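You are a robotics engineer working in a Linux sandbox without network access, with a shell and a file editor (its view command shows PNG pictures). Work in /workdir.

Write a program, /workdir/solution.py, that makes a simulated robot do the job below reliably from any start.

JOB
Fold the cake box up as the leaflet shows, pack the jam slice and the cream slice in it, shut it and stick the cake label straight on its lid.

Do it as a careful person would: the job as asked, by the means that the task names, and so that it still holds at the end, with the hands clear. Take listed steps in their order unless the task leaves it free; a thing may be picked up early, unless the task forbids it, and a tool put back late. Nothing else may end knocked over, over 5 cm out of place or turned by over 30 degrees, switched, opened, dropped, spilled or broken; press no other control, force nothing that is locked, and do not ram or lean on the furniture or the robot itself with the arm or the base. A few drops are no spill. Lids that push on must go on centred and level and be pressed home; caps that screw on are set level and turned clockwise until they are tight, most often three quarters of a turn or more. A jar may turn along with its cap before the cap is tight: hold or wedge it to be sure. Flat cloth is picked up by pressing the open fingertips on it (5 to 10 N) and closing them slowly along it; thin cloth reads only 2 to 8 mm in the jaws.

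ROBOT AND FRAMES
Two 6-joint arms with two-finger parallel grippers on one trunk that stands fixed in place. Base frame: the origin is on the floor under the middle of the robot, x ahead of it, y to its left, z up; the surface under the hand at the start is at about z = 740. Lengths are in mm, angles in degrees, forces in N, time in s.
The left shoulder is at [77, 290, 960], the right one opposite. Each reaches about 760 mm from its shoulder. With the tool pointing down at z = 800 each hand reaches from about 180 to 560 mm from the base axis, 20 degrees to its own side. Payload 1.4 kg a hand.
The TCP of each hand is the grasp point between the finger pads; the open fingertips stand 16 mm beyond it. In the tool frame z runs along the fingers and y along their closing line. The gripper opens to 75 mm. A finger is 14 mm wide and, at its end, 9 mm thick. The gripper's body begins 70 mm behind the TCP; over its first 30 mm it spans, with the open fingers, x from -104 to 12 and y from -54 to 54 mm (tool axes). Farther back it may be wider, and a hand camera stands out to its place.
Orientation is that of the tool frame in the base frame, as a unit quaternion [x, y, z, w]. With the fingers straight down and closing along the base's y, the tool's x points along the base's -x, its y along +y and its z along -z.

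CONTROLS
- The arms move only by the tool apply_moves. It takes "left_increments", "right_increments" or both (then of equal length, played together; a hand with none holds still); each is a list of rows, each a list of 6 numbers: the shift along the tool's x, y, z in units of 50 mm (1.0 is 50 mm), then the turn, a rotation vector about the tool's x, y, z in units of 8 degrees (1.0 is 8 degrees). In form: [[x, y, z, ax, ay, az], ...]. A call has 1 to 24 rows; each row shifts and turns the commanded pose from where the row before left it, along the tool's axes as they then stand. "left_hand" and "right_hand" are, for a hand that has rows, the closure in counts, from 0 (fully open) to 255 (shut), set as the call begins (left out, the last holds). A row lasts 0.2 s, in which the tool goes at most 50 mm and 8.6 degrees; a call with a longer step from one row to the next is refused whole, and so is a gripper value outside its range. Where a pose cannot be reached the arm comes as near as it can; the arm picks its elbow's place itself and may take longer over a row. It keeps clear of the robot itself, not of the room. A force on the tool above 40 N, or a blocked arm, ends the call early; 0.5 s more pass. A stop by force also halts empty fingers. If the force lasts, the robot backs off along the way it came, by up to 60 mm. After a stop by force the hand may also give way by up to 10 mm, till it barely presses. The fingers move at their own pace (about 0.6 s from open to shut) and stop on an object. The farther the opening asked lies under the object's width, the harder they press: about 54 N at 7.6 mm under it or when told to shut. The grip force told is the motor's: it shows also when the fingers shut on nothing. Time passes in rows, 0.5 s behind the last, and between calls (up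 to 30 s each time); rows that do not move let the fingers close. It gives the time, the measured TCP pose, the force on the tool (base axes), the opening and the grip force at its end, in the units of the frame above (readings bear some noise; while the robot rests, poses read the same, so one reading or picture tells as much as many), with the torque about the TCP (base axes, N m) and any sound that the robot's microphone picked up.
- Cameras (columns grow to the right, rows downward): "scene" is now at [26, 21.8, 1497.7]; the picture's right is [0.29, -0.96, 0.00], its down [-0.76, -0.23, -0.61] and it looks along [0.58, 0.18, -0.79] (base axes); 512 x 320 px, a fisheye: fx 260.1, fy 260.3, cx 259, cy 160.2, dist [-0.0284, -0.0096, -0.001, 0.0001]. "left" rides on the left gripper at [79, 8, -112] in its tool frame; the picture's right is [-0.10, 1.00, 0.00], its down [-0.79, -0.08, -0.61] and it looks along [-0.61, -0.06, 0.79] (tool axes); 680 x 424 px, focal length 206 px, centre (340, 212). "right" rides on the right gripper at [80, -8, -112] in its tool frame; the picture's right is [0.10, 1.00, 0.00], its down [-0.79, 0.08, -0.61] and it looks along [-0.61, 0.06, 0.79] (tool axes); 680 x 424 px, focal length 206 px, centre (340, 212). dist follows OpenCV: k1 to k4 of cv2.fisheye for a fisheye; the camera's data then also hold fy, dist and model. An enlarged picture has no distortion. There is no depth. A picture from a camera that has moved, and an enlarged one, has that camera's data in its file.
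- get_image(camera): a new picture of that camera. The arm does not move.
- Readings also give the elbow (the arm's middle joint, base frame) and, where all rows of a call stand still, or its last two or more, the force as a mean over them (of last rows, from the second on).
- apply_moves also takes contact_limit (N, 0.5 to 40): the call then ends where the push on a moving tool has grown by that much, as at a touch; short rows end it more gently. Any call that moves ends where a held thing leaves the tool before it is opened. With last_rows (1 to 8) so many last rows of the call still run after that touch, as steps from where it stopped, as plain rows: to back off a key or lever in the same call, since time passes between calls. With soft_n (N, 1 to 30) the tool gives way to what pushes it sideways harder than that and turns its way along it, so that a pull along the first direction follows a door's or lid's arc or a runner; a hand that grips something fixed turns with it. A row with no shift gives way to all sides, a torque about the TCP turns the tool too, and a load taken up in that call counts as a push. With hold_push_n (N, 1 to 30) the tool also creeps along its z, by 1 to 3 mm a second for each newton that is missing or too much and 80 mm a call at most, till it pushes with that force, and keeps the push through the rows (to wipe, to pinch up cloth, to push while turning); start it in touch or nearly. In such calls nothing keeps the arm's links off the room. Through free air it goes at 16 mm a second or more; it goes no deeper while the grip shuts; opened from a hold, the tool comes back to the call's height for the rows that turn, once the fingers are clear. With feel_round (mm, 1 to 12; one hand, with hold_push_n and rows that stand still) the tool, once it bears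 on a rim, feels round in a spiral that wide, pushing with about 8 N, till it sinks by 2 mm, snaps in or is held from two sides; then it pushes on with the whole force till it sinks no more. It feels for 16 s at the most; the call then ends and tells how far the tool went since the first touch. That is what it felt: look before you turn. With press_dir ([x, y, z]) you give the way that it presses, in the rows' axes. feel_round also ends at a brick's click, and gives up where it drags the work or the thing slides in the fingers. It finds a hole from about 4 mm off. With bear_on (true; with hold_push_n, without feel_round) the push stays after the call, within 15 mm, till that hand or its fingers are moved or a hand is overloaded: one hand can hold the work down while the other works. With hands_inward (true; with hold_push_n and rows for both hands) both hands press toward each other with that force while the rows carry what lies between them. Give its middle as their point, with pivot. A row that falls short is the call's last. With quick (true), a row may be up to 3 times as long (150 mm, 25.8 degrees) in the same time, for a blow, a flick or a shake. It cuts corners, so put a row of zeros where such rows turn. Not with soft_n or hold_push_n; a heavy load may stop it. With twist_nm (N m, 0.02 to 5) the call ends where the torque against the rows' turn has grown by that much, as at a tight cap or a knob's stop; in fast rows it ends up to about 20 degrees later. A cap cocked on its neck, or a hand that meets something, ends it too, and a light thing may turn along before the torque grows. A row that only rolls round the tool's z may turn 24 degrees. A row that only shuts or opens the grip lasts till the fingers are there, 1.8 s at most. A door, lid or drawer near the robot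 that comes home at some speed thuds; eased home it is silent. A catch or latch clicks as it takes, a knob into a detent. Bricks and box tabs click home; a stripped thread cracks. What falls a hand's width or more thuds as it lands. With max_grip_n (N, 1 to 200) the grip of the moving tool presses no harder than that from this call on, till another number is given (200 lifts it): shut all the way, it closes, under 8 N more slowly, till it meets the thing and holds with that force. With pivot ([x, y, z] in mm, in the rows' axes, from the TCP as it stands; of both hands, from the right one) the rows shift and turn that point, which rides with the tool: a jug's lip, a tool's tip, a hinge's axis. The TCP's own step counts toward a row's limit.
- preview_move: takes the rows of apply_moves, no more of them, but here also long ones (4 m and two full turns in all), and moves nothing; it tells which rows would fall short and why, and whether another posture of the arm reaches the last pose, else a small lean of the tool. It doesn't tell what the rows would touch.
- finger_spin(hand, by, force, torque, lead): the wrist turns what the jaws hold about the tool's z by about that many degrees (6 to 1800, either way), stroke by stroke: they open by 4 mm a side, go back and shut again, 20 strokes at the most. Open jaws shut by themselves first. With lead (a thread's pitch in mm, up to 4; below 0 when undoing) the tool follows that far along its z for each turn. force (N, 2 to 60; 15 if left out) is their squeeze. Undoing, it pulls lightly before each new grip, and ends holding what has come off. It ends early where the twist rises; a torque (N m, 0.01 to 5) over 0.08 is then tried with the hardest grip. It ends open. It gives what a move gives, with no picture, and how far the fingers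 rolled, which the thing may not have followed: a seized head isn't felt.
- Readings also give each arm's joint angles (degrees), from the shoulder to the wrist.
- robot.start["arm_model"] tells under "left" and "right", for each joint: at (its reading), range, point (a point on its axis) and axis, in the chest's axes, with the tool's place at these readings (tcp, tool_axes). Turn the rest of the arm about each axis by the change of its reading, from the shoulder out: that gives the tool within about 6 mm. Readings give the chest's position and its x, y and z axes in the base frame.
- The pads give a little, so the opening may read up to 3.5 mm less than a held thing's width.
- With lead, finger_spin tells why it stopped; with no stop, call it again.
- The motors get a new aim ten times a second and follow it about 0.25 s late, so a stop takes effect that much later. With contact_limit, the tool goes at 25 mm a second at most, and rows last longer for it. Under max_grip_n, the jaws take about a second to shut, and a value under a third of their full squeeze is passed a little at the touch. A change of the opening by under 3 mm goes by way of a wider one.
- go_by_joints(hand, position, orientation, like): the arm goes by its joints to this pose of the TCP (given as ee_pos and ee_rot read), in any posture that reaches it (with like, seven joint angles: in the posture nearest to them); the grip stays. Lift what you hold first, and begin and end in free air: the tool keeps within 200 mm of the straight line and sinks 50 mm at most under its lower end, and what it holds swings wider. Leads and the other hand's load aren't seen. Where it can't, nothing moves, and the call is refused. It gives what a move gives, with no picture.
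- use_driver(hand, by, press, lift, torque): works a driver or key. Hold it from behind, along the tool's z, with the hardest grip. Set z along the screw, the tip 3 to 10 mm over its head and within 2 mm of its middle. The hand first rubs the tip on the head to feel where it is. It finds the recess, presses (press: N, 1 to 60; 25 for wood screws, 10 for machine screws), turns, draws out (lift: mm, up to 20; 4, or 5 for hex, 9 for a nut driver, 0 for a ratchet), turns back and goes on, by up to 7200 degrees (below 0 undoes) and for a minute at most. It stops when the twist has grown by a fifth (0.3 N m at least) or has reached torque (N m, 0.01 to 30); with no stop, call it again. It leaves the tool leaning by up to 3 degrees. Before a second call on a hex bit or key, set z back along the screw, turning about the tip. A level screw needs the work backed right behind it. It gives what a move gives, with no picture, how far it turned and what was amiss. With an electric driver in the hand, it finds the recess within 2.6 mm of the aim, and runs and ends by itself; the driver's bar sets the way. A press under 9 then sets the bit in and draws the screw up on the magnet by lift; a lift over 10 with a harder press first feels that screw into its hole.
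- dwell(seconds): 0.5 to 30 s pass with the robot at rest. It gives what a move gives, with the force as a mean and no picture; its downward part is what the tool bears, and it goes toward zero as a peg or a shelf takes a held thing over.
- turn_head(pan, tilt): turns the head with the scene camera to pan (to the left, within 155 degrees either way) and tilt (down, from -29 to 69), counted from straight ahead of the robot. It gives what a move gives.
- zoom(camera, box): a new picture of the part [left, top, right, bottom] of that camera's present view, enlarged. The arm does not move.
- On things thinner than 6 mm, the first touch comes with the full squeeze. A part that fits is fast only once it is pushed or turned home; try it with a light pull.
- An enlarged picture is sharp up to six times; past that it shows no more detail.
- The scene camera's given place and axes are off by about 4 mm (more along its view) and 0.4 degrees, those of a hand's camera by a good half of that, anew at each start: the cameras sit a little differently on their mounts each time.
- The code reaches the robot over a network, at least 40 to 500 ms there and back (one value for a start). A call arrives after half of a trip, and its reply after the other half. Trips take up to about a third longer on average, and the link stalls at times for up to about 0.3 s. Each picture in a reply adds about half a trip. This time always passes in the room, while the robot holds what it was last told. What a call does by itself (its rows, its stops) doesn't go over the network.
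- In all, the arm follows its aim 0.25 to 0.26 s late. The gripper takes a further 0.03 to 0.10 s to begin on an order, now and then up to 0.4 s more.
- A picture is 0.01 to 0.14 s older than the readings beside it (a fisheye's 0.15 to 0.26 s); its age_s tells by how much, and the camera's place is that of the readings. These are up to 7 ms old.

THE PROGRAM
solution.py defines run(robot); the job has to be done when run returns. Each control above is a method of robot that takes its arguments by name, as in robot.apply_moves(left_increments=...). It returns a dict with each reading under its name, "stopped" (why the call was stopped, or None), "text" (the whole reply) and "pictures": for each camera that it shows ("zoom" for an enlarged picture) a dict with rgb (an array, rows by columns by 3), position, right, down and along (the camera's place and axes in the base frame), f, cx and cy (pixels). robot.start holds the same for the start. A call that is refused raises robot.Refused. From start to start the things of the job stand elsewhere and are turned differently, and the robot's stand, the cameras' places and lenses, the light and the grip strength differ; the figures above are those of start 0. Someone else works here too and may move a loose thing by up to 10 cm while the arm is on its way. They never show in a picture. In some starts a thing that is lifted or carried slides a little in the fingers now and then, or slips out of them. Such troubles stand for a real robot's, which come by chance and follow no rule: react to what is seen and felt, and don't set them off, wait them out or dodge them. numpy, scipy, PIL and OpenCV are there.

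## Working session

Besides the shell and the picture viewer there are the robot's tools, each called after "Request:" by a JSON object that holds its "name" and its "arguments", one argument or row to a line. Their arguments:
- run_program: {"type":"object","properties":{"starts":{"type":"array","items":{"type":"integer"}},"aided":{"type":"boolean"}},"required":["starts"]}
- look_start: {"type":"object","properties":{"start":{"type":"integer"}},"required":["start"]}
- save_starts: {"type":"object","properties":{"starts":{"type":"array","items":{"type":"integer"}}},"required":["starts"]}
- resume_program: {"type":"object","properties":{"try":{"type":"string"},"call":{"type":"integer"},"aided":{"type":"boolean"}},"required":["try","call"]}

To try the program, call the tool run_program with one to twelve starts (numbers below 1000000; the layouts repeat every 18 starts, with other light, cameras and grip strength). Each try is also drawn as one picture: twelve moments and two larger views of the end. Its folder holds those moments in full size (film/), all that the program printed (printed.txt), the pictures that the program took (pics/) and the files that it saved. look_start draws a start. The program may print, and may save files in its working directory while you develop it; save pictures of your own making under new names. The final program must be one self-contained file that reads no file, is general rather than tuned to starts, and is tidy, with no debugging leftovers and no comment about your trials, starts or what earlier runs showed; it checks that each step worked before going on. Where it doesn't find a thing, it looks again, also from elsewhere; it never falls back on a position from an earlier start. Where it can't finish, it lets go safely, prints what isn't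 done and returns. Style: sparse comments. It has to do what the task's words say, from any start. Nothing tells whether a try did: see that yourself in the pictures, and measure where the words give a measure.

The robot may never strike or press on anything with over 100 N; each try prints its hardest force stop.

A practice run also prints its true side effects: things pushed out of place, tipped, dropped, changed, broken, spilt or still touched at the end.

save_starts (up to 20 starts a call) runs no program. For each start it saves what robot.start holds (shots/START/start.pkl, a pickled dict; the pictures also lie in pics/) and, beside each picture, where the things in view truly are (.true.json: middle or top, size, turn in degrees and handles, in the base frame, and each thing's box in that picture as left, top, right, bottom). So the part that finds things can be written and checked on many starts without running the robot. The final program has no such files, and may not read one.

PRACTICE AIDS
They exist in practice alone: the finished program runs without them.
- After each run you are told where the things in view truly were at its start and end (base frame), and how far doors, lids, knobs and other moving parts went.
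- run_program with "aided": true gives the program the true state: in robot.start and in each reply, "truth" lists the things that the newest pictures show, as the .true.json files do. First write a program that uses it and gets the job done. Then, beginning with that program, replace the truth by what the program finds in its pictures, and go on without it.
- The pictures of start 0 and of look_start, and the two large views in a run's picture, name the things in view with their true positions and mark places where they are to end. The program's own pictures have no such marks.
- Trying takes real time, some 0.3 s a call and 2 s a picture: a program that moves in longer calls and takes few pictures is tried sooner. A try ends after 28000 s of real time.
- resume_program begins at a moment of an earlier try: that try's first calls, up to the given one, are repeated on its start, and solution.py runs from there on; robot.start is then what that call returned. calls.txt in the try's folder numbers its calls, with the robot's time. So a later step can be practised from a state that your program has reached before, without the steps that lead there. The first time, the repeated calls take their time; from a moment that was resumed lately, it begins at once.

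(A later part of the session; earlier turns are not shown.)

```bash
cd /workdir; cat dev/fr.py; echo ------; cat dev/m1.py; echo ------; cat dev/lib2.py
```

```text
def stow(b,*hs): b.move(**{h:(V(270,320,1020) if h=='left' else V(230,-420,1020),rot(Y,-12)@DOWN) for h in hs},hold=1)
def heading(B): return float(np.degrees(np.arctan2(B[1,0],B[0,0])))
def survey(b):
    b.call('turn_head',pan=0,tilt=62); stow(b,*HANDS); c=scene(b)
    level=np.percentile(plan_view(c,(480,0),TABLE,250,10)[0][...,1],20)
    score,O,yaw=find_box(c,(400,-30),200,{},np.arange(-180,180,6.),level)
    b.mem.update(O=O,B=rot(Z,yaw),table=find_table(c,O,yaw)[0]); print('box',round(score,2),O,yaw,b.mem['table'])
    for name,near,z,reach in((SLICES[0],(440,230),767,260),(SLICES[1],(440,230),767,260),('cake label',(440,-390),815,190)):
        score,P,yaw=find(c,name,near,z,reach); b.mem[name]=(P,yaw); t=b.truth().get(name); print(name,round(score,2),P,round(yaw),t and(t['centre'],t['yaw']))
def locate(b,name):
    P,yaw=b.mem[name]; c=scene(b,P,50); score,P,yaw=find(c,name,P,P[2],90)
    t=b.truth().get(name)
    if t: Pt=world(b,V(*t['centre'][:2],P[2])); yt=t['yaw']+heading(b.mem['d'][1]); print(' ',name,round(score,2),P-Pt,round((yaw-yt+90)%180-90,1)); P,yaw=Pt,yt
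    b.mem[name]=(P,yaw); return P,yaw
def close_look(b,h,name):
    P,yaw=b.mem[name]; score,Q,turn=find(true_cam(b,h,b.pic(h)),name,P,P[2],25,yaw); print('  close',name,round(score,2),Q-P,round((turn-yaw+90)%180-90,1))
def block(u0,u1,v0,v1): return V((u0,v0,0),(u1,v0,0),(u1,v1,0),(u0,v1,0))
def feeder_points(b):
    P,yaw=b.mem['cake label']
    return P+V(*[(u,v,0) for u in np.linspace(-60,60,5) for v in np.linspace(-35,108,5)])@rot(Z,yaw).T
def first_hand(b):
    """the hand with more room at its side flap"""
    O,B=b.mem['O'],b.mem['B']; near=(feeder_points(b)-O)@B
    if B[0,1]<0 or((near[:,0]<335)&(abs(near[:,1]-15)<130)).any(): return 'left'
    room={h:slack(h,*tip(O+B@V(s*175,-18,30),B@rot(Y,s*52)@frame(-Z,-Y))[:2]) for h,s in SIDE.items()}
    return 'right' if room['left']<min(3,room['right']) else 'left'
def stages(b):
    """where the blank lies for the flaps, for the walls and for the rest"""
    T=b.mem['table']; feeder=feeder_points(b)
    def place(x,y,yaw,near,far,right,depth):
        x=min(x,T['foot']-depth); close=feeder[(feeder[:,0]>x-near)&(feeder[:,0]<x+far),1]
        return V(x,max([y,*close+right]),TABLE),yaw
    return place(max(315,T['edge']+14),-10,-90,110,140,325,238),place(max(355,T['edge']+70),-70,0,130,90,260,160),place(max(360,T['edge']+70),-10,-90,130,240,280,180)
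def track(b,O,yaw,O2,yaw2,A):
    """places and turns on the way, kept between the robot and the leaflet"""
    P=np.vstack(list(corners(A).values())); way=[]
    for t in np.linspace(0,1,9):
        Q=O+(O2-O)*t; B=rot(Z,yaw+(yaw2-yaw)*t); x=P@B[0]
        if 0<t<1: Q[0]=max(min(Q[0],b.mem['table']['foot']-x.max()),180-x.min())
        way.append((Q,B))
    return way
def carry(b,h,s,O2,yaw2):
    O,B,W=where(b,*HANDS); way=track(b,O,heading(B),O2,yaw2,b.mem['A']); k=1 if s==SIDE[h] else -1; b.expect('riw','liw')
    def f(O,B,up=0,u=141):
        toward=np.sign((V(60,-SIDE[h]*300,0)-O-B[:,0]*s*141)@B[:,0])
        for lean in range(0,22,3):
            Q=B@rot(Y,toward*lean)@rot(X,18*(b.mem['A'].get('bw',0)>30)); w=tip(O+B@V(s*u,0,2)+Q@Z*(26+up),Q@frame(-Z,-k*Y))
            if slack(h,*w[:2])>8: break
        return w
    u=handle_at(b,s); go(b,h,f(O,B,50,u),f(O,B,32,u),gap=45); b.settle(h,n=1); peek(b,h); go(b,h,15,f(O,B,0,u)); b.grip(h,0,1,max_grip_n=20); b.mem.update(O=O2,B=way[-1][1]); b.expect(*PANELS)
    go(b,h,35,*[f(*w) for w in way[1:]],turn=7,hold=1); b.grip(h,45,1,max_grip_n=200); b.expect(); go(b,h,f(*way[-1],55)); st(b,'carried',h,(0,0,16))
def slice_grip(yaw,lean): return rot(Z,yaw)@rot(Y,-lean)@DOWN
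def in_reach(h,P,R): return all(slack(h,*tip(P+Z*z,R)[:2])>6 for z in(0,55)) and not on_deck(*tip(P,R)[:2])
def grasp_of(P,yaw,leans,skews):
    for lean in leans:
        for skew in skews:
            for turn in sorted((yaw+skew+k+180)%360-180 for k in(0,180)):
                if abs(turn+25)<120 and in_reach('left',V(*P[:2],TABLE+7),slice_grip(turn,lean)): return turn,lean
def take_slice(b,name,turn,lean):
    h='left'; R=slice_grip(turn,lean); P=V(*b.mem[name][0][:2],TABLE+7); b.expect('base','low','lwt','liw')
    go(b,h,tip(P+Z*90,R),tip(P+Z*45,R),gap=68); b.settle(h,n=1); close_look(b,h,name); t=b.truth().get(name)
    if not hasattr(type(b.r),'physical') and(not t or norm((world(b,V(*t['centre']))-P)[:2])>8): print('MOVED'); go(b,h,tip(P+Z*90,R)); stow(b,h); P,yaw=locate(b,name); return take_slice(b,name,*grasp_of(P,yaw,(lean,15,25,35,45),(0,15,-15)))
    go(b,h,15,tip(P,R)); b.grip(h,0,1,max_grip_n=8); go(b,h,35,tip(P+Z*55,R)); print('  took',name,turn,lean,b.last[h+'_finger_gap'])
def clear_slices(b,poses):
    """moves the slices out of the way of the blank in all the given poses"""
    T=b.mem['table']; mm=5; busy=np.ones((200,200),np.uint8)
    def mark(img,P): cv2.fillConvexPoly(img,np.round((P[:,:2]-(0,-300))/mm).astype(np.int32),0)
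    for O,B,shape in poses:
        for P in shape: mark(busy,O+P@B.T)
    x,y=np.meshgrid(np.arange(200)*mm,np.arange(200)*mm-300); room=cv2.distanceTransform(busy,cv2.DIST_L2,5)*mm
    for name in sorted(SLICES,key=lambda n:b.mem[n][0][0]):
        stow(b,'left'); P,yaw=locate(b,name)
        if room[int(P[1]+300)//mm,int(P[0])//mm]>55 and grasp_of(P,yaw,(20,),(0,)): continue
        other=b.mem[SLICES[name==SLICES[0]]][0]
        score=np.minimum(room,75)-.05*np.hypot(x-400,y-330)-1e3*((x<max(T['edge']+55,310))|(x>540)|(y>min(T['wall']-100,470))|(y<100)|(np.hypot(x-other[0],y-other[1])<105))
        k=np.unravel_index(score.argmax(),x.shape); Q=V(x[k],y[k],TABLE+7)
        turn,lean=grasp_of(P,yaw,(0,15,25,35,45),(0,)) or grasp_of(P,yaw,(15,25,35,45),(15,-15,30,-30,40,-40))
        turn2=next(t for t in(0,-25,25,-50,-75,-100) if in_reach('left',Q,slice_grip(t,lean))); R=slice_grip(turn2,lean)
        if hasattr(type(b.r),'physical'): say(name,P,round(yaw),'grip',round(turn),lean,'to',Q,turn2,'room',round(room[k]))
        take_slice(b,name,turn,lean); go(b,'left',35,tip(Q+Z*55,R),tip(Q+Z*8,R),tip(Q,R),hold=1); b.grip('left',68,1,max_grip_n=200); go(b,'left',tip(Q+Z*90,R)); b.mem[name]=(V(*Q[:2],767),turn2+(yaw-turn+90)%180-90)
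def pack(b,name,u,lean=20):
    h='left'; stow(b,h); O,B,W=where(b,'right'); P,yaw=locate(b,name); take_slice(b,name,*grasp_of(P,yaw,(lean,),(0,10,-10))); b.expect()
    R=slice_grip(heading(B)+90,lean); Q=W(u,2,8.5); p,R0=b.aim[h][:2]
    go(b,h,35,(p+Z*30,R0),tip(W(-190,-8,95),R),tip(Q+Z*80,R))
    O,B,W=where(b); R=slice_grip(heading(B)+90,lean); Q=W(u,2,8.5); go(b,h,35,tip(Q+Z*80,R),tip(Q+Z*58,R)); b.settle(h); peek(b,h); go(b,h,15,tip(Q+Z*6,R)); b.settle(h,n=1); go(b,h,8,tip(Q,R),hold=1); print('  down',b.last[h+'_finger_gap'])
    b.grip(h,50,1,max_grip_n=200); go(b,h,25,tip(Q+Z*90,R)); peek(b,h); t=b.truth().get(name); print('  packed',t and(b.local(world(b,V(*t['centre']))),t['yaw']-heading(B),t.get('tilt')))
def label(b):
    h='right'; stow(b,h); O,B,W=where(b,'left'); P,yaw=locate(b,'cake label'); F=rot(Z,yaw)[:,1]; R=frame(-Z,-F); G=P-F*24
    go(b,h,tip(G+Z*60,R),tip(G+Z*25,R),gap=62); b.settle(h); close_look(b,h,'cake label')
    go(b,h,tip(G+Z*12,R),10,tip(G-Z*6,R)); b.settle(h); b.grip(h,49,1,max_grip_n=200); go(b,h,2,tip(G-Z*10,R),gap=43,hold=2); b.grip(h,38,2)
    go(b,h,8,tip(G+Z*8,R),25,tip(G+Z*40,R)); peek(b,h); R=frame(-Z,-B[:,1]); Q=W(22,-24,54.5); b.expect('l')
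    go(b,h,35,tip(Q+Z*60,R),tip(Q+Z*25,R)); b.settle(h); peek(b,h); go(b,h,8,tip(Q,R),tip(Q,R,F=-Z*2))
    b.grip(h,48,2); b.grip(h,58,2); go(b,h,10,tip(Q+Z*30,R)); peek(b,h)
    for v in(0,-24,24):
        Q=W(22,v,54.5); go(b,h,tip(Q+Z*12,R),gap=12,hold=2); go(b,h,8,tip(Q,R),tip(Q,R,F=-Z*5),hold=2); go(b,h,15,tip(Q+Z*12,R))
    go(b,h,tip(Q+Z*70,R)); where(b,*HANDS); t=b.truth().get('cake label'); print('  label',t and(b.local(world(b,V(*t['centre']))),t['yaw']-heading(B),t.get('tilt')))
def prepare(b):
    S1,S2,S3=stages(b); O,B=b.mem['O'],b.mem['B']; yaw=heading(B); backward=B[0,1]<0; flat=list(corners({}).values()); k=-1 if backward else 1
    first=first_hand(b); second='left' if backward else OTHER[first]
    legs=[('left',1,(V(max(S2[0][0],380),S2[0][1],TABLE),0)),('right',1,S1)] if backward else[(first,SIDE[first],S1)]
    poses=[(S2[0],np.eye(3),[block(-60,60,187,285)])]; at=(O,yaw)
    for h,pose in((first,(O,B*(k,k,1))),(second,(S1[0],rot(Z,-90)))):
        if h=='left': poses.append((*pose,[block(-290,0,-50,100)]))
    for to in[l[2] for l in legs]+[S2,S3]: poses+=[(*w,flat) for w in track(b,*at,*to,{})]; at=to
    if hasattr(type(b.r),'physical'): say(S1[0][:2],S2[0][:2],S3[0][:2],first)
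    clear_slices(b,poses); sideflap(b,first,-18 if O[0]>345 else 18)
    where(b,*HANDS); need(b,**{('r' if backward else first[0])+'wt':(45,100)})
    for h,s,to in legs: carry(b,h,s,*to)
    sideflap(b,second,18); wing(b,'right'); wing(b,'left'); need(b,llw=(72,110),rlw=(72,110)); carry(b,'right',1,*S2)
    return S3
------
def main(b):
    survey(b); t=b.truth()['cake box']; calibrate(b); b.mem['d']=(b.mem['O'],b.mem['B']@rot(Z,-t['yaw']),V(*t['centre'][:2],740)); print('CAL',b.n,b.mem['O']-b.mem['d'][2],heading(b.mem['d'][1])); locate(b,'cake label')
    rest(b,prepare(b))
def rest(b,S3):
    front(b); back(b); need(b,bw=(65,100)); front2(b); need(b,fw=(78,100)); carry(b,'right',1,*S3)
    tray(b)
def tray(b):
    where(b,*HANDS); hold_front(b,'left',47,39); ear(b,'right',1); ear(b,'right',-1); need(b,rfe=(70,110),rbe=(70,110)); aside(b,'right')
    side(b,'right',True); let_go(b,'left'); where(b,*HANDS); b.angles(); need(b,row=(83,97),riw=(78,105))
    hold_front(b,'right',44,39); ear(b,'left',1); ear(b,'left',-1); need(b,lfe=(70,110),lbe=(70,110)); aside(b,'left')
    side(b,'left'); wing_in(b,'left'); let_go(b,'right'); where(b,*HANDS); b.angles(); need(b,low=(83,97),liw=(78,105)); print('TRAY',b.n)
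    pack(b,SLICES[0],33); pack(b,SLICES[1],-31); O=where(b,*HANDS)[0]; h='left' if O[1]>15 else 'right'; wing_in(b,'right'); aside(b,'right'); hold_front(b,OTHER[h],42,42,4,87,V(max(350,b.mem['table']['edge']+60),O[1],TABLE)); shut(b,h); where(b,*HANDS); b.angles(); need(b,l=(75,100)); label(b); b.angles()
------
import numpy as np, cv2, time, pickle, re
from scipy.spatial.transform import Rotation as Rot
np.set_printoptions(precision=1, suppress=True, linewidth=200)
RESUME=None
HANDS=('left','right')
def V(*a): return np.array(a,float)
def norm(v): return float(np.sqrt(np.dot(v,v)))
def unit(v):
    v=np.asarray(v,float); return v/norm(v)
def cross(a,b): return np.array([a[1]*b[2]-a[2]*b[1],a[2]*b[0]-a[0]*b[2],a[0]*b[1]-a[1]*b[0]])
def expm(w): return cv2.Rodrigues(np.radians(np.asarray(w,float)))[0]
def logm(R): return np.degrees(Rot.from_matrix(R).as_rotvec())
def rot(axis,deg): return expm(unit(axis)*deg)
def sind(a): return np.sin(np.radians(a))
def cosd(a): return np.cos(np.radians(a))
X,Y,Z=np.eye(3)
DOWN=np.diag([-1.,1,-1])
def frame(z,x):
    z=unit(z); x=unit(np.asarray(x,float)-z*np.dot(x,z)); return np.column_stack([x,cross(z,x),z])
def tip(p,R,off=(0,0,16),F=None): return (np.asarray(p,float)-R@V(*off),R,F,off)
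JP=V([60,300,919],[80,300,960],[80,300,1224],[325,300,1284],[364.5,300,1210],[325,300,1174.7])
JA=V([0,0,-1],[0,1,0],[0,1,0],[0,1,0],[1,0,0],[0,0,1])
Q0=V(0,0,90,90,90,0); QLO=V(-148,-88,2,-88,2,-118); QHI=V(173,118,175,88,178,118)
KP=V(80,80,80,10,10,10)
def fk(h,q):
    m=V(1,1 if h=='left' else -1,1); pts=np.vstack([JP,(281,300,1043.7)])*m; ax=JA*(m if h=='left' else -m); R=DOWN
    for j in range(6):
        Q=expm(ax[j]*(q[j]-Q0[j])); o=pts[j].copy()
        pts[j:]=(pts[j:]-o)@Q.T+o; ax[j:]=ax[j:]@Q.T; R=Q@R
    p=pts[6]
    return p,R,np.vstack([np.cross(ax,p-pts[:6]).T,ax.T]),pts[:6]
def ik(h,p,R,q=None):
    """joint angles for a pose, whatever their stops, and by how far the arm is too short"""
    s=1 if h=='left' else -1; w=p+R@V(-44,0,-166.3)-(60,s*300,960); q1=np.degrees(np.arctan2(-s*w[1],w[0])); M=expm(Z*s*q1)@R@DOWN
    pitch=np.arctan2(M[0,2],M[2,2]); x=np.hypot(w[0],w[1])-20+74*np.sin(pitch); z=w[2]+74*np.cos(pitch); upper,fore=264,252.24
    bend=np.arccos(np.clip((x*x+z*z-upper**2-fore**2)/(2*upper*fore),-1,1)); q2=np.degrees(np.arctan2(x,z)-np.arctan2(fore*np.sin(bend),upper+fore*np.cos(bend))); q4=np.degrees(bend)+13.761
    return V(q1,q2,q4,np.degrees(pitch)-q2-q4+180,90-s*np.degrees(np.arcsin(np.clip(M[1,2],-1,1))),s*np.degrees(np.arctan2(M[1,0],M[1,1]))),max(np.hypot(x,z)-upper-fore,0)
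def slack(h,p,R,q=None):
    q,e=ik(h,p,R)
    return min((q-QLO).min(),(QHI-q).min(),q[2]-30)-e
MID=V(20,40,90,50,90,0); GAIN=1-V(7,0,2.5,7,3.5,0)/1000; PLAY=V(.16,0,0,.06,.04,.03); HOME=V(0,45,85,50,90,0)
def arm_shift(h,error):
    """the joints' zero errors turn the tool but hardly move it at HOME; the shoulders sag a little"""
    s=1 if h=='left' else -1; Q=expm((.41*s,-.22,0)); o=V(60,300*s,919)
    return o-Q@o+error[6:]+fk(h,HOME)[0]-fk(h,HOME+error[:6])[0],Q
def true_pose(h,q,error):
    t,Q=arm_shift(h,error); p,R=fk(h,MID+(q-MID)*GAIN+error[:6])[:2]
    return t+Q@p,Q@R
def on_deck(p,R):
    camera=p+R@V(79,0,-112)
    return camera[0]<194 and camera[2]<894
def joints(r,h): return np.delete(V(*r[h+'_joint angles']),2)
def proj(c,P):
    d=np.asarray(P,float)-c['position']; x,y,z=d@c['right'],d@c['down'],d@c['along']
    if c.get('model')=='fisheye':
        r=np.hypot(x,y)+1e-9; t=np.arctan2(r,z); k=c['dist']; td=t*(1+k[0]*t**2+k[1]*t**4+k[2]*t**6+k[3]*t**8)
        return np.stack([c['cx']+c['f']*td*x/r,c['cy']+c['fy']*td*y/r],-1)
    return np.stack([c['cx']+c['f']*x/z,c['cy']+c['f']*y/z],-1)
STD=('clock','left_','right_','chest','head pan','left joints','right joints')
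class Bot:
    strict=True
    def __init__(s,robot):
        s.r=robot; s.last=s.reply=robot.start; s.n=0; s.log={}; s.mem={}; s.hist=[]; s.marks=[]
        s.off={h:np.zeros(9) for h in HANDS}
        s.cmd={h:s.read(h) for h in HANDS}; s.aim=dict(s.cmd)
        if RESUME:
            s.n,s.log=RESUME[0],pickle.loads(bytes.fromhex(RESUME[1])); s.cmd,s.aim,s.off,s.mem=pickle.loads(s.log[s.n])
    def call(s,name,**kw):
        r=getattr(s.r,name)(**kw); s.n+=1
        if 'left_ee_pos' in r: s.last=r
        s.reply=r
        ex=[l for l in r['text'].split('\n') if not l.startswith(STD) and l!='taken' and 'times; it has' not in l]
        if 'commanded pose is now the measured' in r['text']: s.cmd={h:s.read(h) for h in HANDS}
        elif 'out of reach' in r['text']: s.cmd.update({h:s.read(h) for h in HANDS if h+'_increments' in kw})
        ex=[l[:200] for l in ex if not l.startswith('stops so far')]
        if ex: print(f'  [{s.n}]',ex)
        s.hist.append((s.n,name,kw,dict(s.cmd),{k:v for k,v in r.items() if k not in('pictures',)},{k:{a:b for a,b in v.items() if a!='rgb'} for k,v in r.get('pictures',{}).items()}))
        s.save()
        return r
    def dump(s):
        pickle.dump(s.hist,open('hist.pkl','wb')); pickle.dump((s.marks,s.off,s.mem),open('marks.pkl','wb')); pickle.dump(s.log,open('state.pkl','wb'))
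    def save(s):
        s.log[s.n]=pickle.dumps((s.cmd,s.aim,s.off,{k:v for k,v in s.mem.items() if k!='head'}))
    def read(s,h):
        return np.array(s.last[h+'_ee_pos']),Rot.from_quat(s.last[h+'_ee_rot']).as_matrix()
    def q(s,h): return joints(s.last,h)
    def command(s,h,p,R,F=None,off=(0,0,16)):
        """what to ask for so that the tool truly gets to p, R and pushes there with the force F"""
        t,Q=arm_shift(h,s.off[h]); q=ik(h,Q.T@(p-t),Q.T@R)[0]; q=MID+(q-s.off[h][:6]-MID)/GAIN
        if F is not None: q=q+np.degrees(fk(h,q)[2].T@np.r_[F,cross(R@V(*off),F)]/1000/KP)
        return fk(h,q)[:2]
    def angles_now(s,h):
        q=ik(h,*s.read(h))[0]
        return q-PLAY*np.tanh((ik(h,*s.cmd[h])[0]-q)/.3)
    def within_reach(s,h,p,R,F=None,off=(0,0,16)):
        """leans the tool toward the shoulder where the wrist would meet its stop"""
        point=p+R@V(*off); axis=cross((point-JP[0]*(1,1 if h=='left' else -1,1))*(1,1,0),Z)
        for lean in range(0,26,2):
            w=tip(point,rot(axis,lean)@R,off,F); q,e=ik(h,*w[:2],s.q(h))
            if q[3]-s.off[h][3]<83 and q[2]>28: break
        else: return p,R,F,off
        for _ in range(6):
            if on_deck(*w[:2]): w=tip(point,rot(Y,2)@w[1],off,F); lean+=2
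        if lean and hasattr(type(s.r),'physical'): s.r.warn({h+' LEAN':(-lean,)})
        return w
    def pose(s,h): return true_pose(h,s.angles_now(h),s.off[h])
    def at(s,h,off=(0,0,16)):
        p,R=s.pose(h); return p+R@V(*off)
    def path(s,left=None,right=None,step=48,turn=8.5,hold=0,raw=False,tries=2,**kw):
        """way points per hand; a bare number among them sets the length of the rows from there on"""
        T={}; pace={}
        for h,way in zip(HANDS,(left,right)):
            for w in way or ():
                if np.isscalar(w): pace[len(T.get(h,()))]=w
                else: T.setdefault(h,[]).append(w)
        if not raw:
            T={h:[s.within_reach(h,*w) for w in t] for h,t in T.items()}
            if hasattr(type(s.r),'physical'): s.r.physical(s.aim,T,kw)
            for h,t in T.items(): s.aim[h]=t[-1]
            T={h:[s.command(h,*w) for w in t] for h,t in T.items()}
        poses={h:[s.cmd[h]] for h in T}
        for k in range(max(map(len,T.values()))):
            step=pace.get(k,step); legs={h:(*poses[h][-1],*t[min(k,len(t)-1)]) for h,t in T.items()}
            n=int(max(max(norm(p-p0)/step,norm(logm(R0.T@R))/turn) for p0,R0,p,R in legs.values()))+1
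            for h,(p0,R0,p,R) in legs.items(): poses[h]+=[(p0+(p-p0)*i/n,R0@expm(logm(R0.T@R)*i/n)) for i in range(1,n+1)]
        poses={h:t+t[-1:]*hold for h,t in poses.items()}; N=len(poses[h])-1
        for i in range(0,N,24):
            part={h:t[i:i+25] for h,t in poses.items()}; s.cmd.update({h:t[-1] for h,t in part.items()}); before=dict(s.cmd)
            r=s.call('apply_moves',**{h+'_increments':[[*map(float,R0.T@(p-p0)/50),*map(float,logm(R0.T@R)/8)] for (p0,R0),(p,R) in zip(t,t[1:])] for h,t in part.items()},**kw)
            if r['stopped'] and tries:
                row=re.search(r'row (\d+)',r['text']); done=i+(int(row[1]) if row else 0)
                return s.path(**{h:[12,*poses[h][min(done,N):]] if h in T else [before[h]] for h in HANDS},raw=True,tries=tries-1,**kw)
            if r['stopped'] or 'out of reach' in r['text']: raise RuntimeError('cut short')
        return s.last
    def move(s,left=None,right=None,**kw):
        return s.path(None if left is None else [left],None if right is None else [right],**kw)
    def still(s,hands,n=1,**kw):
        before=dict(s.cmd); r=s.call('apply_moves',**{h+'_increments':[[0.]*6]*n for h in hands},**kw)
        if r['stopped']: r=s.path(**{h:[before[h]] for h in HANDS},raw=True,hold=2,**kw)
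        return r
    def grip(s,h,gap,n=1,**kw):
        return s.still([h],n,**{h+'_hand':int(round(np.clip(255*(1-gap/75),0,255)))},**kw)
    def settle(s,*hands,n=2,tol=.7):
        for _ in range(n):
            T={}
            for h in hands:
                p,R=s.pose(h); dp=s.aim[h][0]-p; w=logm(s.aim[h][1]@R.T)
                if norm(dp)>tol or norm(w)>tol: T[h]=(s.cmd[h][0]+dp,expm(w)@s.cmd[h][1])
            if not T: break
            s.move(**T,raw=True)
    def expect(s,*touch,**A): s.mem.setdefault('A',{}).update(A); s.mem['touch']=touch
    def local(s,p): return s.mem['B'].T@(p-s.mem['O']) if 'O' in s.mem else p
    def show(s,tag='',hands=HANDS,off=(0,0,16)):
        for h in hands:
            p,R=s.read(h); pc,Rc=s.cmd[h]; B=s.mem.get('B',np.eye(3)); Rt=B.T@s.pose(h)[1]
            print(f'[{s.n}]',tag,h[0],s.local(s.at(h,off)),'lean',np.degrees(np.arctan2(-Rt[:2,2],-Rt[2,2])),'err',B.T@(p-pc),B.T@logm(R@Rc.T),'F',B.T@V(*s.last[h+'_force']),'q',np.round(s.q(h)).astype(int),'gap',s.last[h+'_finger_gap'],s.last[h+'_gripper_force'])
    def pic(s,cam): return s.call('get_image',camera=cam)['pictures'][cam]
    def zoom(s,cam,c,P,half):
        u,v=proj(c,P); H,W=c['rgb'].shape[:2]
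        u=np.clip(u,half,W-half); v=np.clip(v,half,H-half)
        return s.call('zoom',camera=cam,box=[int(u-half),int(v-half),int(u+half),int(v+half)])['pictures']['zoom']
    def truth(s):
        return {t['name'].replace('cake box ',''):t for t in s.reply.get('truth',[])}
    def angles(s,tag=''):
        T=s.truth(); b=T.get('cake box',{})
        print(f'[{s.n}]',tag,b.get('centre'),b.get('yaw'),b.get('tilt'),{''.join(w[0] for w in n.split()):int(t['now']) for n,t in sorted(T.items()) if 'now' in t})
def run(robot):
    import contextlib,traceback
    b=Bot(robot); err='done'
    with open('log.txt','w') as f,contextlib.redirect_stdout(f) if not hasattr(type(robot),'physical') else contextlib.nullcontext():
        try: main(b)
        except Exception as e:
            err=repr(e)[:100]+' '+' '.join(f'{t.name}:{t.lineno}' for t in traceback.extract_tb(e.__traceback__)[1:5]); print(traceback.format_exc())
        finally: b.dump()
    print(b.n,err)
```

```bash
cd /workdir; cat dev/fake2.py; echo -----; cat dev/geo2.py; echo -----; cat dev/off.py; echo -----; cat dev/tev.py; echo ----; cat lg.sh dev/wh.py dev/tr.py dev/bx.py dev/pk.py; cat dev/cal4.py
```

```text
"""dry run of solution.py: python3 dev/fake.py RUN CALL"""
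import sys,glob,os,builtins
src=open('/workdir/solution.py').read(); geo=open('/workdir/dev/geo2.py').read()
import pickle
import json
shot=int(sys.argv[1]); call=0; truth={}
for f in glob.glob(f'/workdir/shots/{shot}/pics/*.true.json'):
    for t in json.load(open(f))['things']: truth[t['name']]=t
last=pickle.load(open(f'/workdir/shots/{shot}/start.pkl','rb'))
EDGE=[268,316,220,262,312,196,316,224,260,268,268,216,220,304,312,316,320,224][shot]
os.makedirs('/tmp/fake',exist_ok=True); os.chdir('/tmp/fake')
say=print; exec(src); exec(geo)
print=lambda *a,**k:say(*a) if 'Traceback' in str(a[:1]) else None
ALL={}
class Fake:
    class Refused(Exception): pass
    def __init__(s):
        s.cmd={h:(V(*last[h+'_ee_pos']),Rot.from_quat(last[h+'_ee_rot']).as_matrix()) for h in HANDS}; s.q={h:joints(last,h) for h in HANDS}; s.gap={h:last[h+'_finger_gap'] for h in HANDS}; s.n=call; s.start=s.rep()
    def rep(s):
        r=dict(text='',stopped=None,truth=list(truth.values()),clock=0,pictures={})
        for h in HANDS:
            p,R=s.cmd[h]; r.update({h+'_ee_pos':p,h+'_ee_rot':Rot.from_matrix(R).as_quat(),h+'_joint angles':np.insert(s.q[h],2,0),h+'_finger_gap':s.gap[h],h+'_gripper_force':0,h+'_force':[0,0,0],h+'_moment':[0,0,0]})
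        return r
    def apply_moves(s,**kw):
        s.n+=1; W={}
        for h in HANDS:
            if h+'_hand' in kw: s.gap[h]=75*(1-kw[h+'_hand']/255)
        N=max(len(kw.get(h+'_increments',[])) for h in HANDS)
        for i in range(N):
            for h in HANDS:
                if h+'_increments' in kw:
                    r=V(*kw[h+'_increments'][i]); p,R=s.cmd[h]; s.cmd[h]=(p+R@r[:3]*50,R@expm(r[3:]*8))
                    if norm(r[:3])>1.001 or norm(r[3:])>1.075: W['step']=(0,i)
                    s.q[h],e=ik(h,*s.cmd[h],s.q[h]); m=np.minimum(s.q[h]-QLO,QHI-s.q[h])
                    if e>.5 or m.min()<2: W[h+' reach']=min(W.get(h+' reach',(9,)),(round(float(m.min()-e),1),i,list(np.round(s.q[h]).astype(int).tolist())))
            S={h:spheres(h,s.q[h],s.gap[h]) for h in HANDS}; d=clear(*S.values())
            if d[0]<6: W['arms']=min(W.get('arms',(99,)),(round(d[0]),i,*d[1:]))
            for h in HANDS:
                d=deck(S[h])
                if d[0]<12: W[h+' deck']=min(W.get(h+' deck',(99,)),(round(d[0]),i,d[1]))
        s.warn(W); return s.rep()
    def physical(s,aim,T,kw):
        W={}; cur={h:aim[h][:2] for h in HANDS}; q=dict(s.q); gap={h:75*(1-kw[h+'_hand']/255) if h+'_hand' in kw else s.gap[h] for h in HANDS}
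        for k in range(max(len(t) for t in T.values())):
            nx={h:T[h][min(k,len(T[h])-1)][:2] if h in T else cur[h] for h in HANDS}
            n=int(max(norm(nx[h][0]-cur[h][0])/25+norm(logm(nx[h][1]@cur[h][1].T))/12 for h in HANDS))+1
            for f in np.arange(1,n+1)/n:
                S={}
                for h in HANDS:
                    q[h],e=ik(h,cur[h][0]*(1-f)+nx[h][0]*f,expm(logm(nx[h][1]@cur[h][1].T)*f)@cur[h][1],q[h]); S[h]=a=spheres(h,q[h],gap[h])
                    if e>.5: W['P '+h+' reach']=(round(e),k)
                    m=len(WR)+len(BODY); z=a[:m,2]-a[:m,3]-742
                    if z.min()<4: W['P '+h+' table']=min(W.get('P '+h+' table',(99,)),(round(z.min()),k,part(z.argmin())))
                    d=deck(a)
                    if d[0]<4: W['P '+h+' deck']=min(W.get('P '+h+' deck',(99,)),(round(d[0]),k,d[1]))
                    l=truth['cake label']; Bf=rot(Z,l['yaw']); c=np.abs((a[:,:3]-V(*l['centre'][:2],777)-Bf@V(0,49,0))@Bf)-(60,59,38); d=np.linalg.norm(np.maximum(c,0),axis=1)-a[:,3]
                    if d.min()<6: W['P '+h+' feeder']=min(W.get('P '+h+' feeder',(99,)),(round(d.min()),k,part(d.argmin())))
                if 'A' in BOT[0].mem:
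                    for h in T:
                        for nm_,v_ in card_hits(*fk(h,q[h])[:2],gap[h],BOT[0].mem['O'],BOT[0].mem['B'],BOT[0].mem['A']).items():
                            if nm_ not in BOT[0].mem.get('touch',()): W[h[0]+'>'+nm_]=min(W.get(h[0]+'>'+nm_,(99,)),(*v_,k))
                d=clear(*S.values())
                if d[0]<6: W['P arms']=min(W.get('P arms',(99,)),(round(d[0]),k,*d[1:]))
            cur=nx
        s.warn(W)
    def warn(s,W):
        if W:
            f=sys._getframe(); ls=[]
            while f:
                if f.f_code.co_filename=='<string>': ls.append(f'{f.f_code.co_name}:{f.f_lineno-NL}')
                f=f.f_back
            ls=[l for l in ls[::-1] if l.split(':')[0] not in('main','path','move','call','apply_moves','warn','physical','run','go','grip','still','pin','unpin','within_reach','<listcomp>','<dictcomp>','rest','prepare','where','g','tray')]
            ls=ls or['main:0']; D=ALL.setdefault((ls[0].split(':')[0],sum(1 for _ in 'x')*COUNT[ls[0].split(':')[0]]),{}); ln=ls[0].split(':')[1]
            for k,v in W.items():
                if k.startswith('P ') and 'reach' in k: v=(-v[0],)+v[1:]
                if k not in D or v[0]<D[k][0]: D[k]=(*v,'L'+ln)
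    def get_image(s,camera): s.n+=1; r=s.rep(); r['pictures']={camera:dict(rgb=np.zeros((424,680,3),np.uint8),position=X,right=X,down=Y,along=Z,f=200,cx=340,cy=212)}; return r
    def zoom(s,**k): return s.get_image('zoom')
    def __getattr__(s,n):
        def f(**k): s.n+=1; return s.rep()
        return f
NL=0
ang=lambda b,*n:[b.mem.get('A',{}).get(x,0) for x in n]
def where(b,*away):
    if away: aside(b,*away)
    return b.mem['O'],b.mem['B'],lambda u,v,z,O=b.mem['O'],B=b.mem['B']:O+B@V(u,v,z)
peek=close_look=st=lambda *a,**k:None
locate=lambda b,n:b.mem[n]
def main(b):
    t=truth['cake box']; stow(b,*HANDS); b.mem.update(O=V(*t['centre'][:2],740),B=rot(Z,t['yaw']),A={},table=dict(edge=EDGE,foot=EDGE+(368 if shot==7 else 395),wall={0:552,4:592,7:476,14:532,16:624}.get(shot,500))); b.mem['d']=(0,np.eye(3),0)
    for n in(*SLICES,'cake label'): b.mem[n]=(V(*truth[n]['centre'][:2],767 if n in SLICES else 815),truth[n]['yaw'])
    if sys.argv[2:]==['tray']: S3=stages(b)[2]; b.mem.update(O=S3[0],B=rot(Z,-90),A=dict(fw=88,bw=76,l=-58,tf=50,llw=100,rlw=100,lwt=76,rwt=76,lfe=-38,rfe=-38,lbe=-22,rbe=-22)); b.mem.update({SLICES[0]:(V(520,300,767),0),SLICES[1]:(V(400,330,767),0)}); return tray(b)
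    S3=prepare(b)
    if len(sys.argv)>2: rest(b,S3)
import collections; COUNT=collections.Counter()
def counted(n,f):
    def g(*a,**k): COUNT[n]+=1; return f(*a,**k)
    return g
for n in("wing_in","sideflap",'wing','carry','ear','side','hold_front','pack'): globals()[n]=counted(n,globals()[n])
BOT=[]; _i=Bot.__init__
def _j(s,r): _i(s,r); BOT.append(s)
Bot.__init__=_j
Bot.settle=lambda *a,**k:None
Bot.pose=lambda s,h:s.aim[h][:2]
Bot.save=Bot.dump=lambda s:None
run_=globals()['run']; run_(Fake()); [say(*k,'|',*[a+' '+','.join(map(str,b)).replace(' ','')+';' for a,b in v.items()]) for k,v in ALL.items()]; say('dry run done')
-----
def links(h,q):
    m=V(1,1 if h=='left' else -1,1); pts=JP*m; ax=JA*(m if h=='left' else -m); R=np.eye(3); F=[]
    for j in range(6):
        Q=expm(ax[j]*(q[j]-Q0[j])); o=pts[j].copy()
        pts[j:]=(pts[j:]-o)@Q.T+o; ax[j:]=ax[j:]@Q.T; R=Q@R
        F.append((o,R*m))
    return F[2:]
WR=[(0,0,0,0,40),(0,60,0,30,38),(0,120,0,50,36),(0,180,5,55,37),(0,245,0,60,35),(1,1,-35,-13,30),(1,1,20,0,30),(1,63,1,-50,39),(1,68,-5,-76,34),(1,74,0,-81,31),(2,-31,-10,-6,27),(2,-45,-3,-16,31),(2,20,8,5,43)]
BODY=[(x,y,z,5) for x in np.linspace(-101,8,8) for y in np.linspace(-48,48,7) for z in(-76,-98) if abs(y)<(45 if x<-90 else 99)]+[(-44,0,-115,32),(-44,0,-135,32)]+[(79+a,b,-112+c,8) for a in(-10,10) for b in(-12,12) for c in(-12,8)]+[(52,0,-122,9),(25,0,-115,9)]
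FING=[(x,y,z,3) for z in np.linspace(13,-68,10) for x in np.linspace(4.5,-4.5-.8*(13-z),5) for y in(3,5+.06*(13-z))]
def spheres(h,q,gap):
    F=links(h,q); p,R=fk(h,q)[:2]; W=np.array([[*(F[l][0]+F[l][1]@V(x,y,z)),r] for l,x,y,z,r in WR])
    f=np.array(FING); T=np.vstack([BODY,f+(0,gap/2,0,0),(f+(0,gap/2,0,0))*(1,-1,1,1)])
    return np.vstack([W,np.c_[p+T[:,:3]@R.T,T[:,3]]])
def clear(a,b):
    d=np.linalg.norm(a[:,None,:3]-b[None,:,:3],axis=-1)-a[:,3][:,None]-b[:,3]; i,j=np.unravel_index(d.argmin(),d.shape); return d[i,j],part(i),part(j)
def part(i): return 'arm%d'%WR[i][0] if i<len(WR) else 'cam' if len(WR)+len(BODY)-10<=i<len(WR)+len(BODY) else 'body' if i<len(WR)+len(BODY) else 'fing'
def deck(a):
    d=np.hypot(np.maximum(a[:,0]-166,0),np.maximum(a[:,2]-866,0))-a[:,3]; return d.min(),part(d.argmin())
FTIP=[(x,y,z,1.5) for z in np.linspace(14.5,-68,22) for x in np.linspace(6,-6-.8*(14.5-z),int(3+(14.5-z)/7)) for y in(1.5,6.5+.3*(14.5-z))]
def hand_cloud(p,R,gap):
    f=np.array(FTIP); T=np.vstack([BODY,f+(0,gap/2,0,0),(f+(0,gap/2,0,0))*(1,-1,1,1)])
    return p+T[:,:3]@R.T,T
def card_hits(p,R,gap,O,B,A,margin=2,skip=8):
    P,T=hand_cloud(p,R,gap); P=(P-O)@B; out={}
    for name,(Q,t) in fold(A).items():
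        poly=np.array(PANELS[name][3],float); L=(P-t)@Q; a=poly; d=np.roll(poly,-1,0)-a; ok=(d**2).sum(1)>0; a,d=a[ok],d[ok]
        w=L[:,None,:2]-a; s=np.clip((w*d).sum(-1)/(d*d).sum(-1),0,1); e=np.linalg.norm(w-s[...,None]*d,axis=-1).min(1)
        cr=((a[:,1]>L[:,1:2])!=(a[:,1]+d[:,1]>L[:,1:2]))&(w[...,0]<w[...,1]*d[:,0]/np.where(d[:,1]==0,1e-9,d[:,1])); e[cr.sum(1)%2==1]=0
        D=np.hypot(e,L[:,2])-.75-T[:,3]; D[T[:,2]>16-skip]=99; i=D.argmin()
        if D[i]<margin: out[name]=(int(round(D[i])),'up%d'%(16-T[i,2]))
    return out
-----
import json,glob,sys,pickle
def load(f):
    c=json.load(open(f+'.json')); c={k:(np.array(v) if isinstance(v,list) else v) for k,v in c.items()}; c['rgb']=cv2.imread(f+'.png')[...,::-1].copy(); return c
def shot_truth(s):
    T={}
    for f in glob.glob(f'/workdir/shots/{s}/pics/*.true.json'):
        for t in json.load(open(f))['things']: T[t['name']]=t
    return T
def pictures(run):
    hist=pickle.load(open(run+'/hist.pkl','rb')); files=sorted(f[:-4] for f in glob.glob(run+'/pics/*.png') if '/000_' not in f); out={}; last=None; k=0
    for n,name,kw,cmd,r,pics in hist:
        if 'left_ee_pos' in r: last=r
        if pics: out[n]=dict(n=n,cam=kw.get('camera'),zoom=name=='zoom',file=files[k],last=last,truth=r.get('truth',[]),cmd=cmd); k+=1
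    return out
-----
# offline tracker test: python3 dev/tev.py RUN/START[:lo:hi] [draw]
import sys,os,time
for f in('lib2','card','vis','cal4','trk','off'): exec(open(f'/workdir/dev/{f}.py').read())
def cases(r,s):
    run=f'/workdir/runs/{r}_start{s}'; P=pictures(run); marks,off,mem=pickle.load(open(run+'/marks.pkl','rb')); hist=pickle.load(open(run+'/hist.pkl','rb')); K={}; known={}
    for e in hist:
        K.update({''.join(w[0] for w in t['name'].replace('cake box ','').split()):t['now'] for t in e[4].get('truth',[]) if 'now' in t}); known[e[0]]=dict(K)
    pink=None
    for n,tag,A,O,B in marks:
        if tag.startswith('peek'): continue
        c=load(P[n]['file']); d,Q=mem['eye']; p,R=campose(c); c=withpose(c,p+d,Q@R); t=[t for t in P[n]['truth'] if t['name']=='cake box']
        if not t: continue
        t=t[0]; O0,D,Ot=mem['d']; Ot=O0+D@(V(*t['centre'][:2],740)-Ot); Bt=D@rot(Z,t['yaw'])
        if pink is None: pink=pink_level(c,Ot+(RIM_P*.7)@Bt.T)
        yield n,tag,c,pink,{h:joints(P[n]['last'],h) for h in HANDS},Ot,Bt,known[n],t.get('tilt',0),O,B
def draw(S,O,B,A,text):
    im=cv2.resize(S.c['rgb'][...,::-1],None,fx=1.5,fy=1.5).copy(); i,P,uv,n,side=S.edges(O,B,A)
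    for p,sd in zip(uv,side): cv2.circle(im,(int(p[0]*1.5),int(p[1]*1.5)),1,(0,255,0) if sd else(255,255,0),-1)
    cv2.putText(im,text,(4,20),0,.7,(0,255,255),2); return im
if __name__=='__main__':
    rng=np.random.default_rng(0); T=[]
    for a in [a for a in sys.argv[1:] if '/' in a]:
        a=a.split(':'); lo,hi=map(int,a[1:]) if a[1:] else(0,9999)
        for n,tag,c,pink,arms,Ot,Bt,At,tilt,O0,B0 in cases(*a[0].split('/')):
            if not lo<=n<=hi: continue
            prior={}
            for h in HINGES:
                v=At.get(h,0); sg=1.5 if abs(v)<2.5 else 3 if h[1:] in('iw','ow') or(h[1:] in('wt','fe','be') and At.get(h[0]+'ow',0)>80) else 10; prior[h]=(0 if sg<2 else v+rng.normal()*sg*.6,sg)
            t0=time.time(); S=Sight(c,pink,arm_shadow(c,arms)); O,B,A,q=S.fit(Ot+V(*rng.normal(size=2)*3,0),Bt@rot(Z,rng.normal()*2),prior)
            print(a[0],n,tag,f'q{q:.2f}',(Bt.T@(O-Ot))[:2],round(logm(Bt.T@B)[2],1),f'tilt{tilt}' if tilt else '',*[f'{h}{At.get(h,0):.0f}{A[h]-At.get(h,0):+.0f}' for h in HINGES if abs(A[h]-At.get(h,0))>3.5],f'{time.time()-t0:.1f}s'*(n==lo))
            T.append(draw(S,O,B,A,f'{n} {tag}'))
    if 'draw' in sys.argv:
        T=[cv2.resize(t[60:710,60:710],(600,600),interpolation=cv2.INTER_AREA) for t in T[:9]]; T+=[T[0]*0]*(-len(T)%3); cv2.imwrite('/workdir/pics/m.png',np.vstack([np.hstack(T[i:i+3]) for i in range(0,len(T),3)]))
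----
#!/bin/bash
# lg.sh RUN 'regex' [starts...]
r=$1; p=$2; shift; shift
for d in $( [ $# = 0 ] && ls -d runs/${r}_start* || for s in "$@"; do echo runs/${r}_start$s; done); do echo "== ${d#*_}"; grep -E "$p" $d/log.txt | cut -c1-${W:-125} | sed 's/  */ /g; s/\[ /[/g; s/\.0 / /g'; done
# montage of the scene pictures taken by where(): python3 dev/wh.py RUN/START cols width first last
import sys,pickle,cv2,numpy as np
exec(open('/workdir/dev/off.py').read())
r,s=sys.argv[1].split('/'); run=f'/workdir/runs/{r}_start{s}'; P=pictures(run); marks=[m for m in pickle.load(open(run+'/marks.pkl','rb'))[0] if not m[1].startswith('peek')]
cols,w,a,z=map(int,sys.argv[2:6]); T=[]
for m in marks[a:z]:
    im=cv2.imread(P[m[0]]['file']+'.png'); sh=im.shape; im=cv2.resize(im,(w,w),interpolation=cv2.INTER_AREA); cv2.putText(im,f'{m[0]} {m[1]}',(4,16),0,.5,(0,255,255),1); T.append(im)
while len(T)%cols: T.append(T[0]*0)
print(len(marks),sh); cv2.imwrite('/workdir/pics/m.png',np.vstack([np.hstack(T[i:i+cols]) for i in range(0,len(T),cols)]))
import sys,pickle,numpy as np
run,lo,hi=sys.argv[1].split(':'); H=pickle.load(open('/workdir/runs/'+run.replace('/','_start')+'/hist.pkl','rb')); names=sys.argv[2:]
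for n,name,kw,cmd,r,pics in H:
    if int(lo)<=n<=int(hi):
        T={''.join(w[0] for w in t['name'].replace('cake box ','').split()):t for t in r.get('truth',[])}; c=T.get('cb',{})
        print(n,name[:5],''.join(k[0] for k in kw if 'incr' in k),c.get('centre'),c.get('yaw'),c.get('tilt'),*[f"{k}={T[k]['now']:.0f}" for k in names if k in T],r.get('left_finger_gap'),r.get('right_finger_gap'))
import pickle,sys
r,lo,hi=sys.argv[1].split(':'); a,s=r.split('/')
H=pickle.load(open(f'/workdir/runs/{a}_start{s}/hist.pkl','rb'))
for n,name,kw,cmd,rep,pics in H:
    if int(lo)<=n<=int(hi):
        T={t['name']:t for t in rep.get('truth',[])}; c=T.get('cake box',{})
        print(n,name[:5],''.join(k[0] for k in kw if k.endswith('ments')),[int(x) for x in c.get('centre',())],c.get('yaw'),c.get('tilt',''),'L',[int(x) for x in rep.get('left_ee_pos',())],rep.get('left_finger_gap'),'R',[int(x) for x in rep.get('right_ee_pos',())],rep.get('right_finger_gap'),rep['stopped'] or '')
import sys,os
exec(open('/workdir/dev/lib2.py').read()); exec(open('/workdir/dev/off.py').read())
# pk.py cols width run:lo:hi[:tag] ...
fs=[]
for a in sys.argv[3:]:
    run,lo,hi,*tag=a.split(':'); run='/workdir/runs/'+run.replace('/','_start'); P=pictures(run); M=pickle.load(open(run+'/marks.pkl','rb'))[0]
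    for n,t,*_ in M:
        if int(lo)<=n<=int(hi) and(not tag or tag[0] in t): fs.append(P[n]['file']+'.png'); print(n,t,end='; ')
os.system(f'python3 /workdir/mont.py m {sys.argv[1]} {sys.argv[2]} '+' '.join(fs))
from scipy.optimize import least_squares
def rim_points(step=5):
    """points on the flat blank's outline, with their outward normals"""
    P,N=[],[]
    for poly in(V(*p[3]) for p in PANELS.values()):
        after=np.roll(poly,-1,0); turn=np.sign((poly[:,0]*after[:,1]-poly[:,1]*after[:,0]).sum())
        for a,d in zip(poly,after-poly):
            n=int(norm(d)/step)
            for t in(np.arange(n)+.5)/max(n,1): P.append((*(a+d*t),1.5)); N.append(V(d[1],-d[0],0)*turn/norm(d))
    P,N=V(*P),V(*N); flat=silhouette({},V(0,0,1e6),1); free=sample(flat,(P+N*6)[None,:,:2]+len(flat)/2)[0]<.1
    return P[free],N[free]
RIM_P,RIM_N=rim_points()
def pink_edges(c,uv,n,reach,pink,mask=None):
    """where the card ends along the normals n through the pixels uv"""
    H,W=c['rgb'].shape[:2]; s=np.arange(-reach-4,reach+4.01,.5)
    rgb=sample(c['rgb'],uv[:,None]+n[:,None]*s[None,:,None]).astype(np.float32); red=tones(rgb)[...,1]-pink
    D=rgb[...,0]-np.exp(pink-.35)*rgb[...,1]; g=(D[:,:-4]-D[:,4:])[:,6:-6]/(rgb.sum(-1)+30)[:,:-16]
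    g*=(red[:,:-16]>-.14)&(red[:,:-16]<.3)&(red[:,16:]<-.18)
    k=np.clip(g.argmax(1),1,g.shape[1]-2); i=np.arange(len(k)); a,m,d=g[i,k-1],g[i,k],g[i,k+1]
    E=uv+n*(s[8:-8][k]+np.clip(.25*(a-d)/np.minimum(a-2*m+d,-1e-6),-.5,.5))[:,None]
    ok=(m>.02)&(E>5).all(1)&(E<(W-5,H-5)).all(1)
    if mask is not None: ok&=sample(mask,E[None])[0]<.5
    return E,ok
def pink_level(c,P):
    uv=proj(c,P); H,W=c['rgb'].shape[:2]; uv=uv[(uv>0).all(1)&(uv<(W,H)).all(1)&((P-c['position'])@c['along']>20)]
    return float(np.percentile(tones(sample(c['rgb'],uv[None]))[0,:,1],65)) if len(uv) else .35
def fit_camera(c,O,B,mask=None,reaches=(30,16,8,4,3),prior=V(.1,.1,.1,.1,.1,.1)):
    """the camera's true place and axes from the outline of the flat blank, and how many edge points agree"""
    p,R=campose(c); P=O+RIM_P@B.T; N=RIM_N@B.T; pink=pink_level(c,O+(RIM_P*.7)@B.T); x=np.zeros(6)
    def moved(x):
        Q=expm(x[3:]*.3); return withpose(c,p+x[:3],Q@R)
    for reach in reaches:
        cam=moved(x); uv=proj(cam,P); t=proj(cam,P+np.cross(Z,N))-uv; n=np.c_[t[:,1],-t[:,0]]/np.hypot(*t.T)[:,None]
        n*=np.sign(((proj(cam,P+N)-uv)*n).sum(1))[:,None]
        E,ok=pink_edges(c,uv,n,reach,pink,mask); ok&=(P-p)@c['along']>20
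        f=lambda x:((proj(moved(x),P[ok])-E[ok])*n[ok]).sum(1)
        for it in range(6):
            r=f(x); J=np.array([(f(x+e*.01)-r)/.01 for e in np.eye(6)]).T; w=1/(1+(r/(reach/6 if it>1 else reach/2))**2)
            x=x-np.linalg.solve(J.T@(J*w[:,None])+np.diag(prior**2),J.T@(w*r)+prior**2*x)
    return *campose(moved(x)),int((abs(r)<1).sum())
def own_mask(c):
    dark=(c['rgb'].astype(int).sum(-1)<170).astype(np.uint8); dark[:170]=0; dark[:,:165]=0; dark[:,515:]=0
    return cv2.dilate(dark,np.ones((7,7),np.uint8)).astype(np.float32)
def true_cam(b,h,c):
    tp,tR=b.read(h); a,A=b.pose(h); p0,R0=campose(c); m=b.mem.get('mount',{}).get(h,np.zeros(6)); R=A@tR.T@R0
    return withpose(c,a+A@tR.T@(p0-tp)+R@m[:3],R@expm(m[3:]))
def bundle(shots,O):
    """the blank's shift and turn, then each arm's errors and its camera's mount"""
    spread=np.r_[6,6,.5,np.tile((.45,.15,.25,2.2,1.4,2.4,.6,.9,1.2,1.65,1.65,2.3,.1,.1,.3),2)]
    def misfit(x):
        out=[x/spread]; D=rot(Z,x[2])
        for h,q,at,axes,p,R in shots:
            e=x[3:18] if h=='left' else x[18:]; a,A=true_pose(h,q,e[:9]); cam=A@axes
            out+=[(O+V(*x[:2],0)+D@(p-O)-a-A@at-cam@e[9:12])/.5,logm(D@R@(cam@expm(e[12:])).T)/.1]
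        return np.concatenate(out)
    r=least_squares(misfit,np.zeros(33),loss='soft_l1',f_scale=3,x_scale=spread,ftol=1e-4); return r.x,r.fun
def calibrate(b):
    O,B=b.mem['O'],b.mem['B']; c=scene(b,O+B@V(0,50,0),78); p,R,good=fit_camera(c,O,B,prior=V(.1,.1,.3,1,1,.1)); p0,R0=campose(c)
    Q=R0@R.T; O=b.mem['O']=V(*(p0+Q@(O-p))[:2],TABLE); B=b.mem['B']=rot(Z,heading(Q@B)); shots=[]; C=O+B@V(0,30,0); C=V(np.clip(C[0],330,min(450,b.mem['table']['foot']-190)),np.clip(C[1],-60,60))
    for h,s in(('right',-1),('left',1)):
        for dx,dy,z,yaw,side,back in((-70,70,870,0,0,0),(-30,110,850,70,0,0),(-40,40,840,-35,30,0),(0,60,840,20,10,20),(-50,100,830,100,25,5)):
            R=rot(X,-s*side)@rot(Y,-back)@rot(Z,-s*yaw)@DOWN; p=V(max(C[0]+dx,290),C[1]+s*dy,z)
            for _ in range(12):
                if ik(h,p,R)[1]<.1 and ik(h,p,R)[0][3]<78: break
                p+=unit(V(77,s*290,z)-p)*15
            b.move(**{h:(p,R)},hold=1); view=b.pic(h)
            cp,cR,good=fit_camera(true_cam(b,h,view),O,B,own_mask(view))
            tp,tR=b.read(h); p0,R0=campose(view); print(h,good,end=' ')
            if good>60: shots.append((h,b.angles_now(h),tR.T@(p0-tp),tR.T@R0,cp,cR))
        stow(b,h)
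    x,r=bundle(shots,O); print('rms',np.sqrt((r**2).mean()).round(2),x[:3],x[3:18],x[18:])
    b.off={'left':x[3:12],'right':x[18:27]}; b.mem.update(mount={'left':x[12:18],'right':x[27:]},O=O+V(x[0],x[1],0),B=rot(Z,x[2])@B); pickle.dump(shots,open('shots.pkl','wb'))
    p,R,good=fit_camera(c,b.mem['O'],b.mem['B'],prior=V(.2,.2,.2,.7,.7,.7)); b.mem['eye']=(p-c['position'],R@campose(c)[1].T); print('scene',good,p-c['position'],logm(b.mem['eye'][1]))
def scene(b,P=None,half=62):
    """a scene picture, enlarged round the point P, with the camera's corrected place"""
    c=b.pic('scene') if P is None else b.zoom('scene',b.mem['head'],P,half)
    if P is None: b.mem['head']=dict(c,rgb=np.zeros(c['rgb'].shape[:2],bool))
    d,Q=b.mem.get('eye',(0,np.eye(3))); p,R=campose(c)
    return withpose(c,p+d,Q@R)
```

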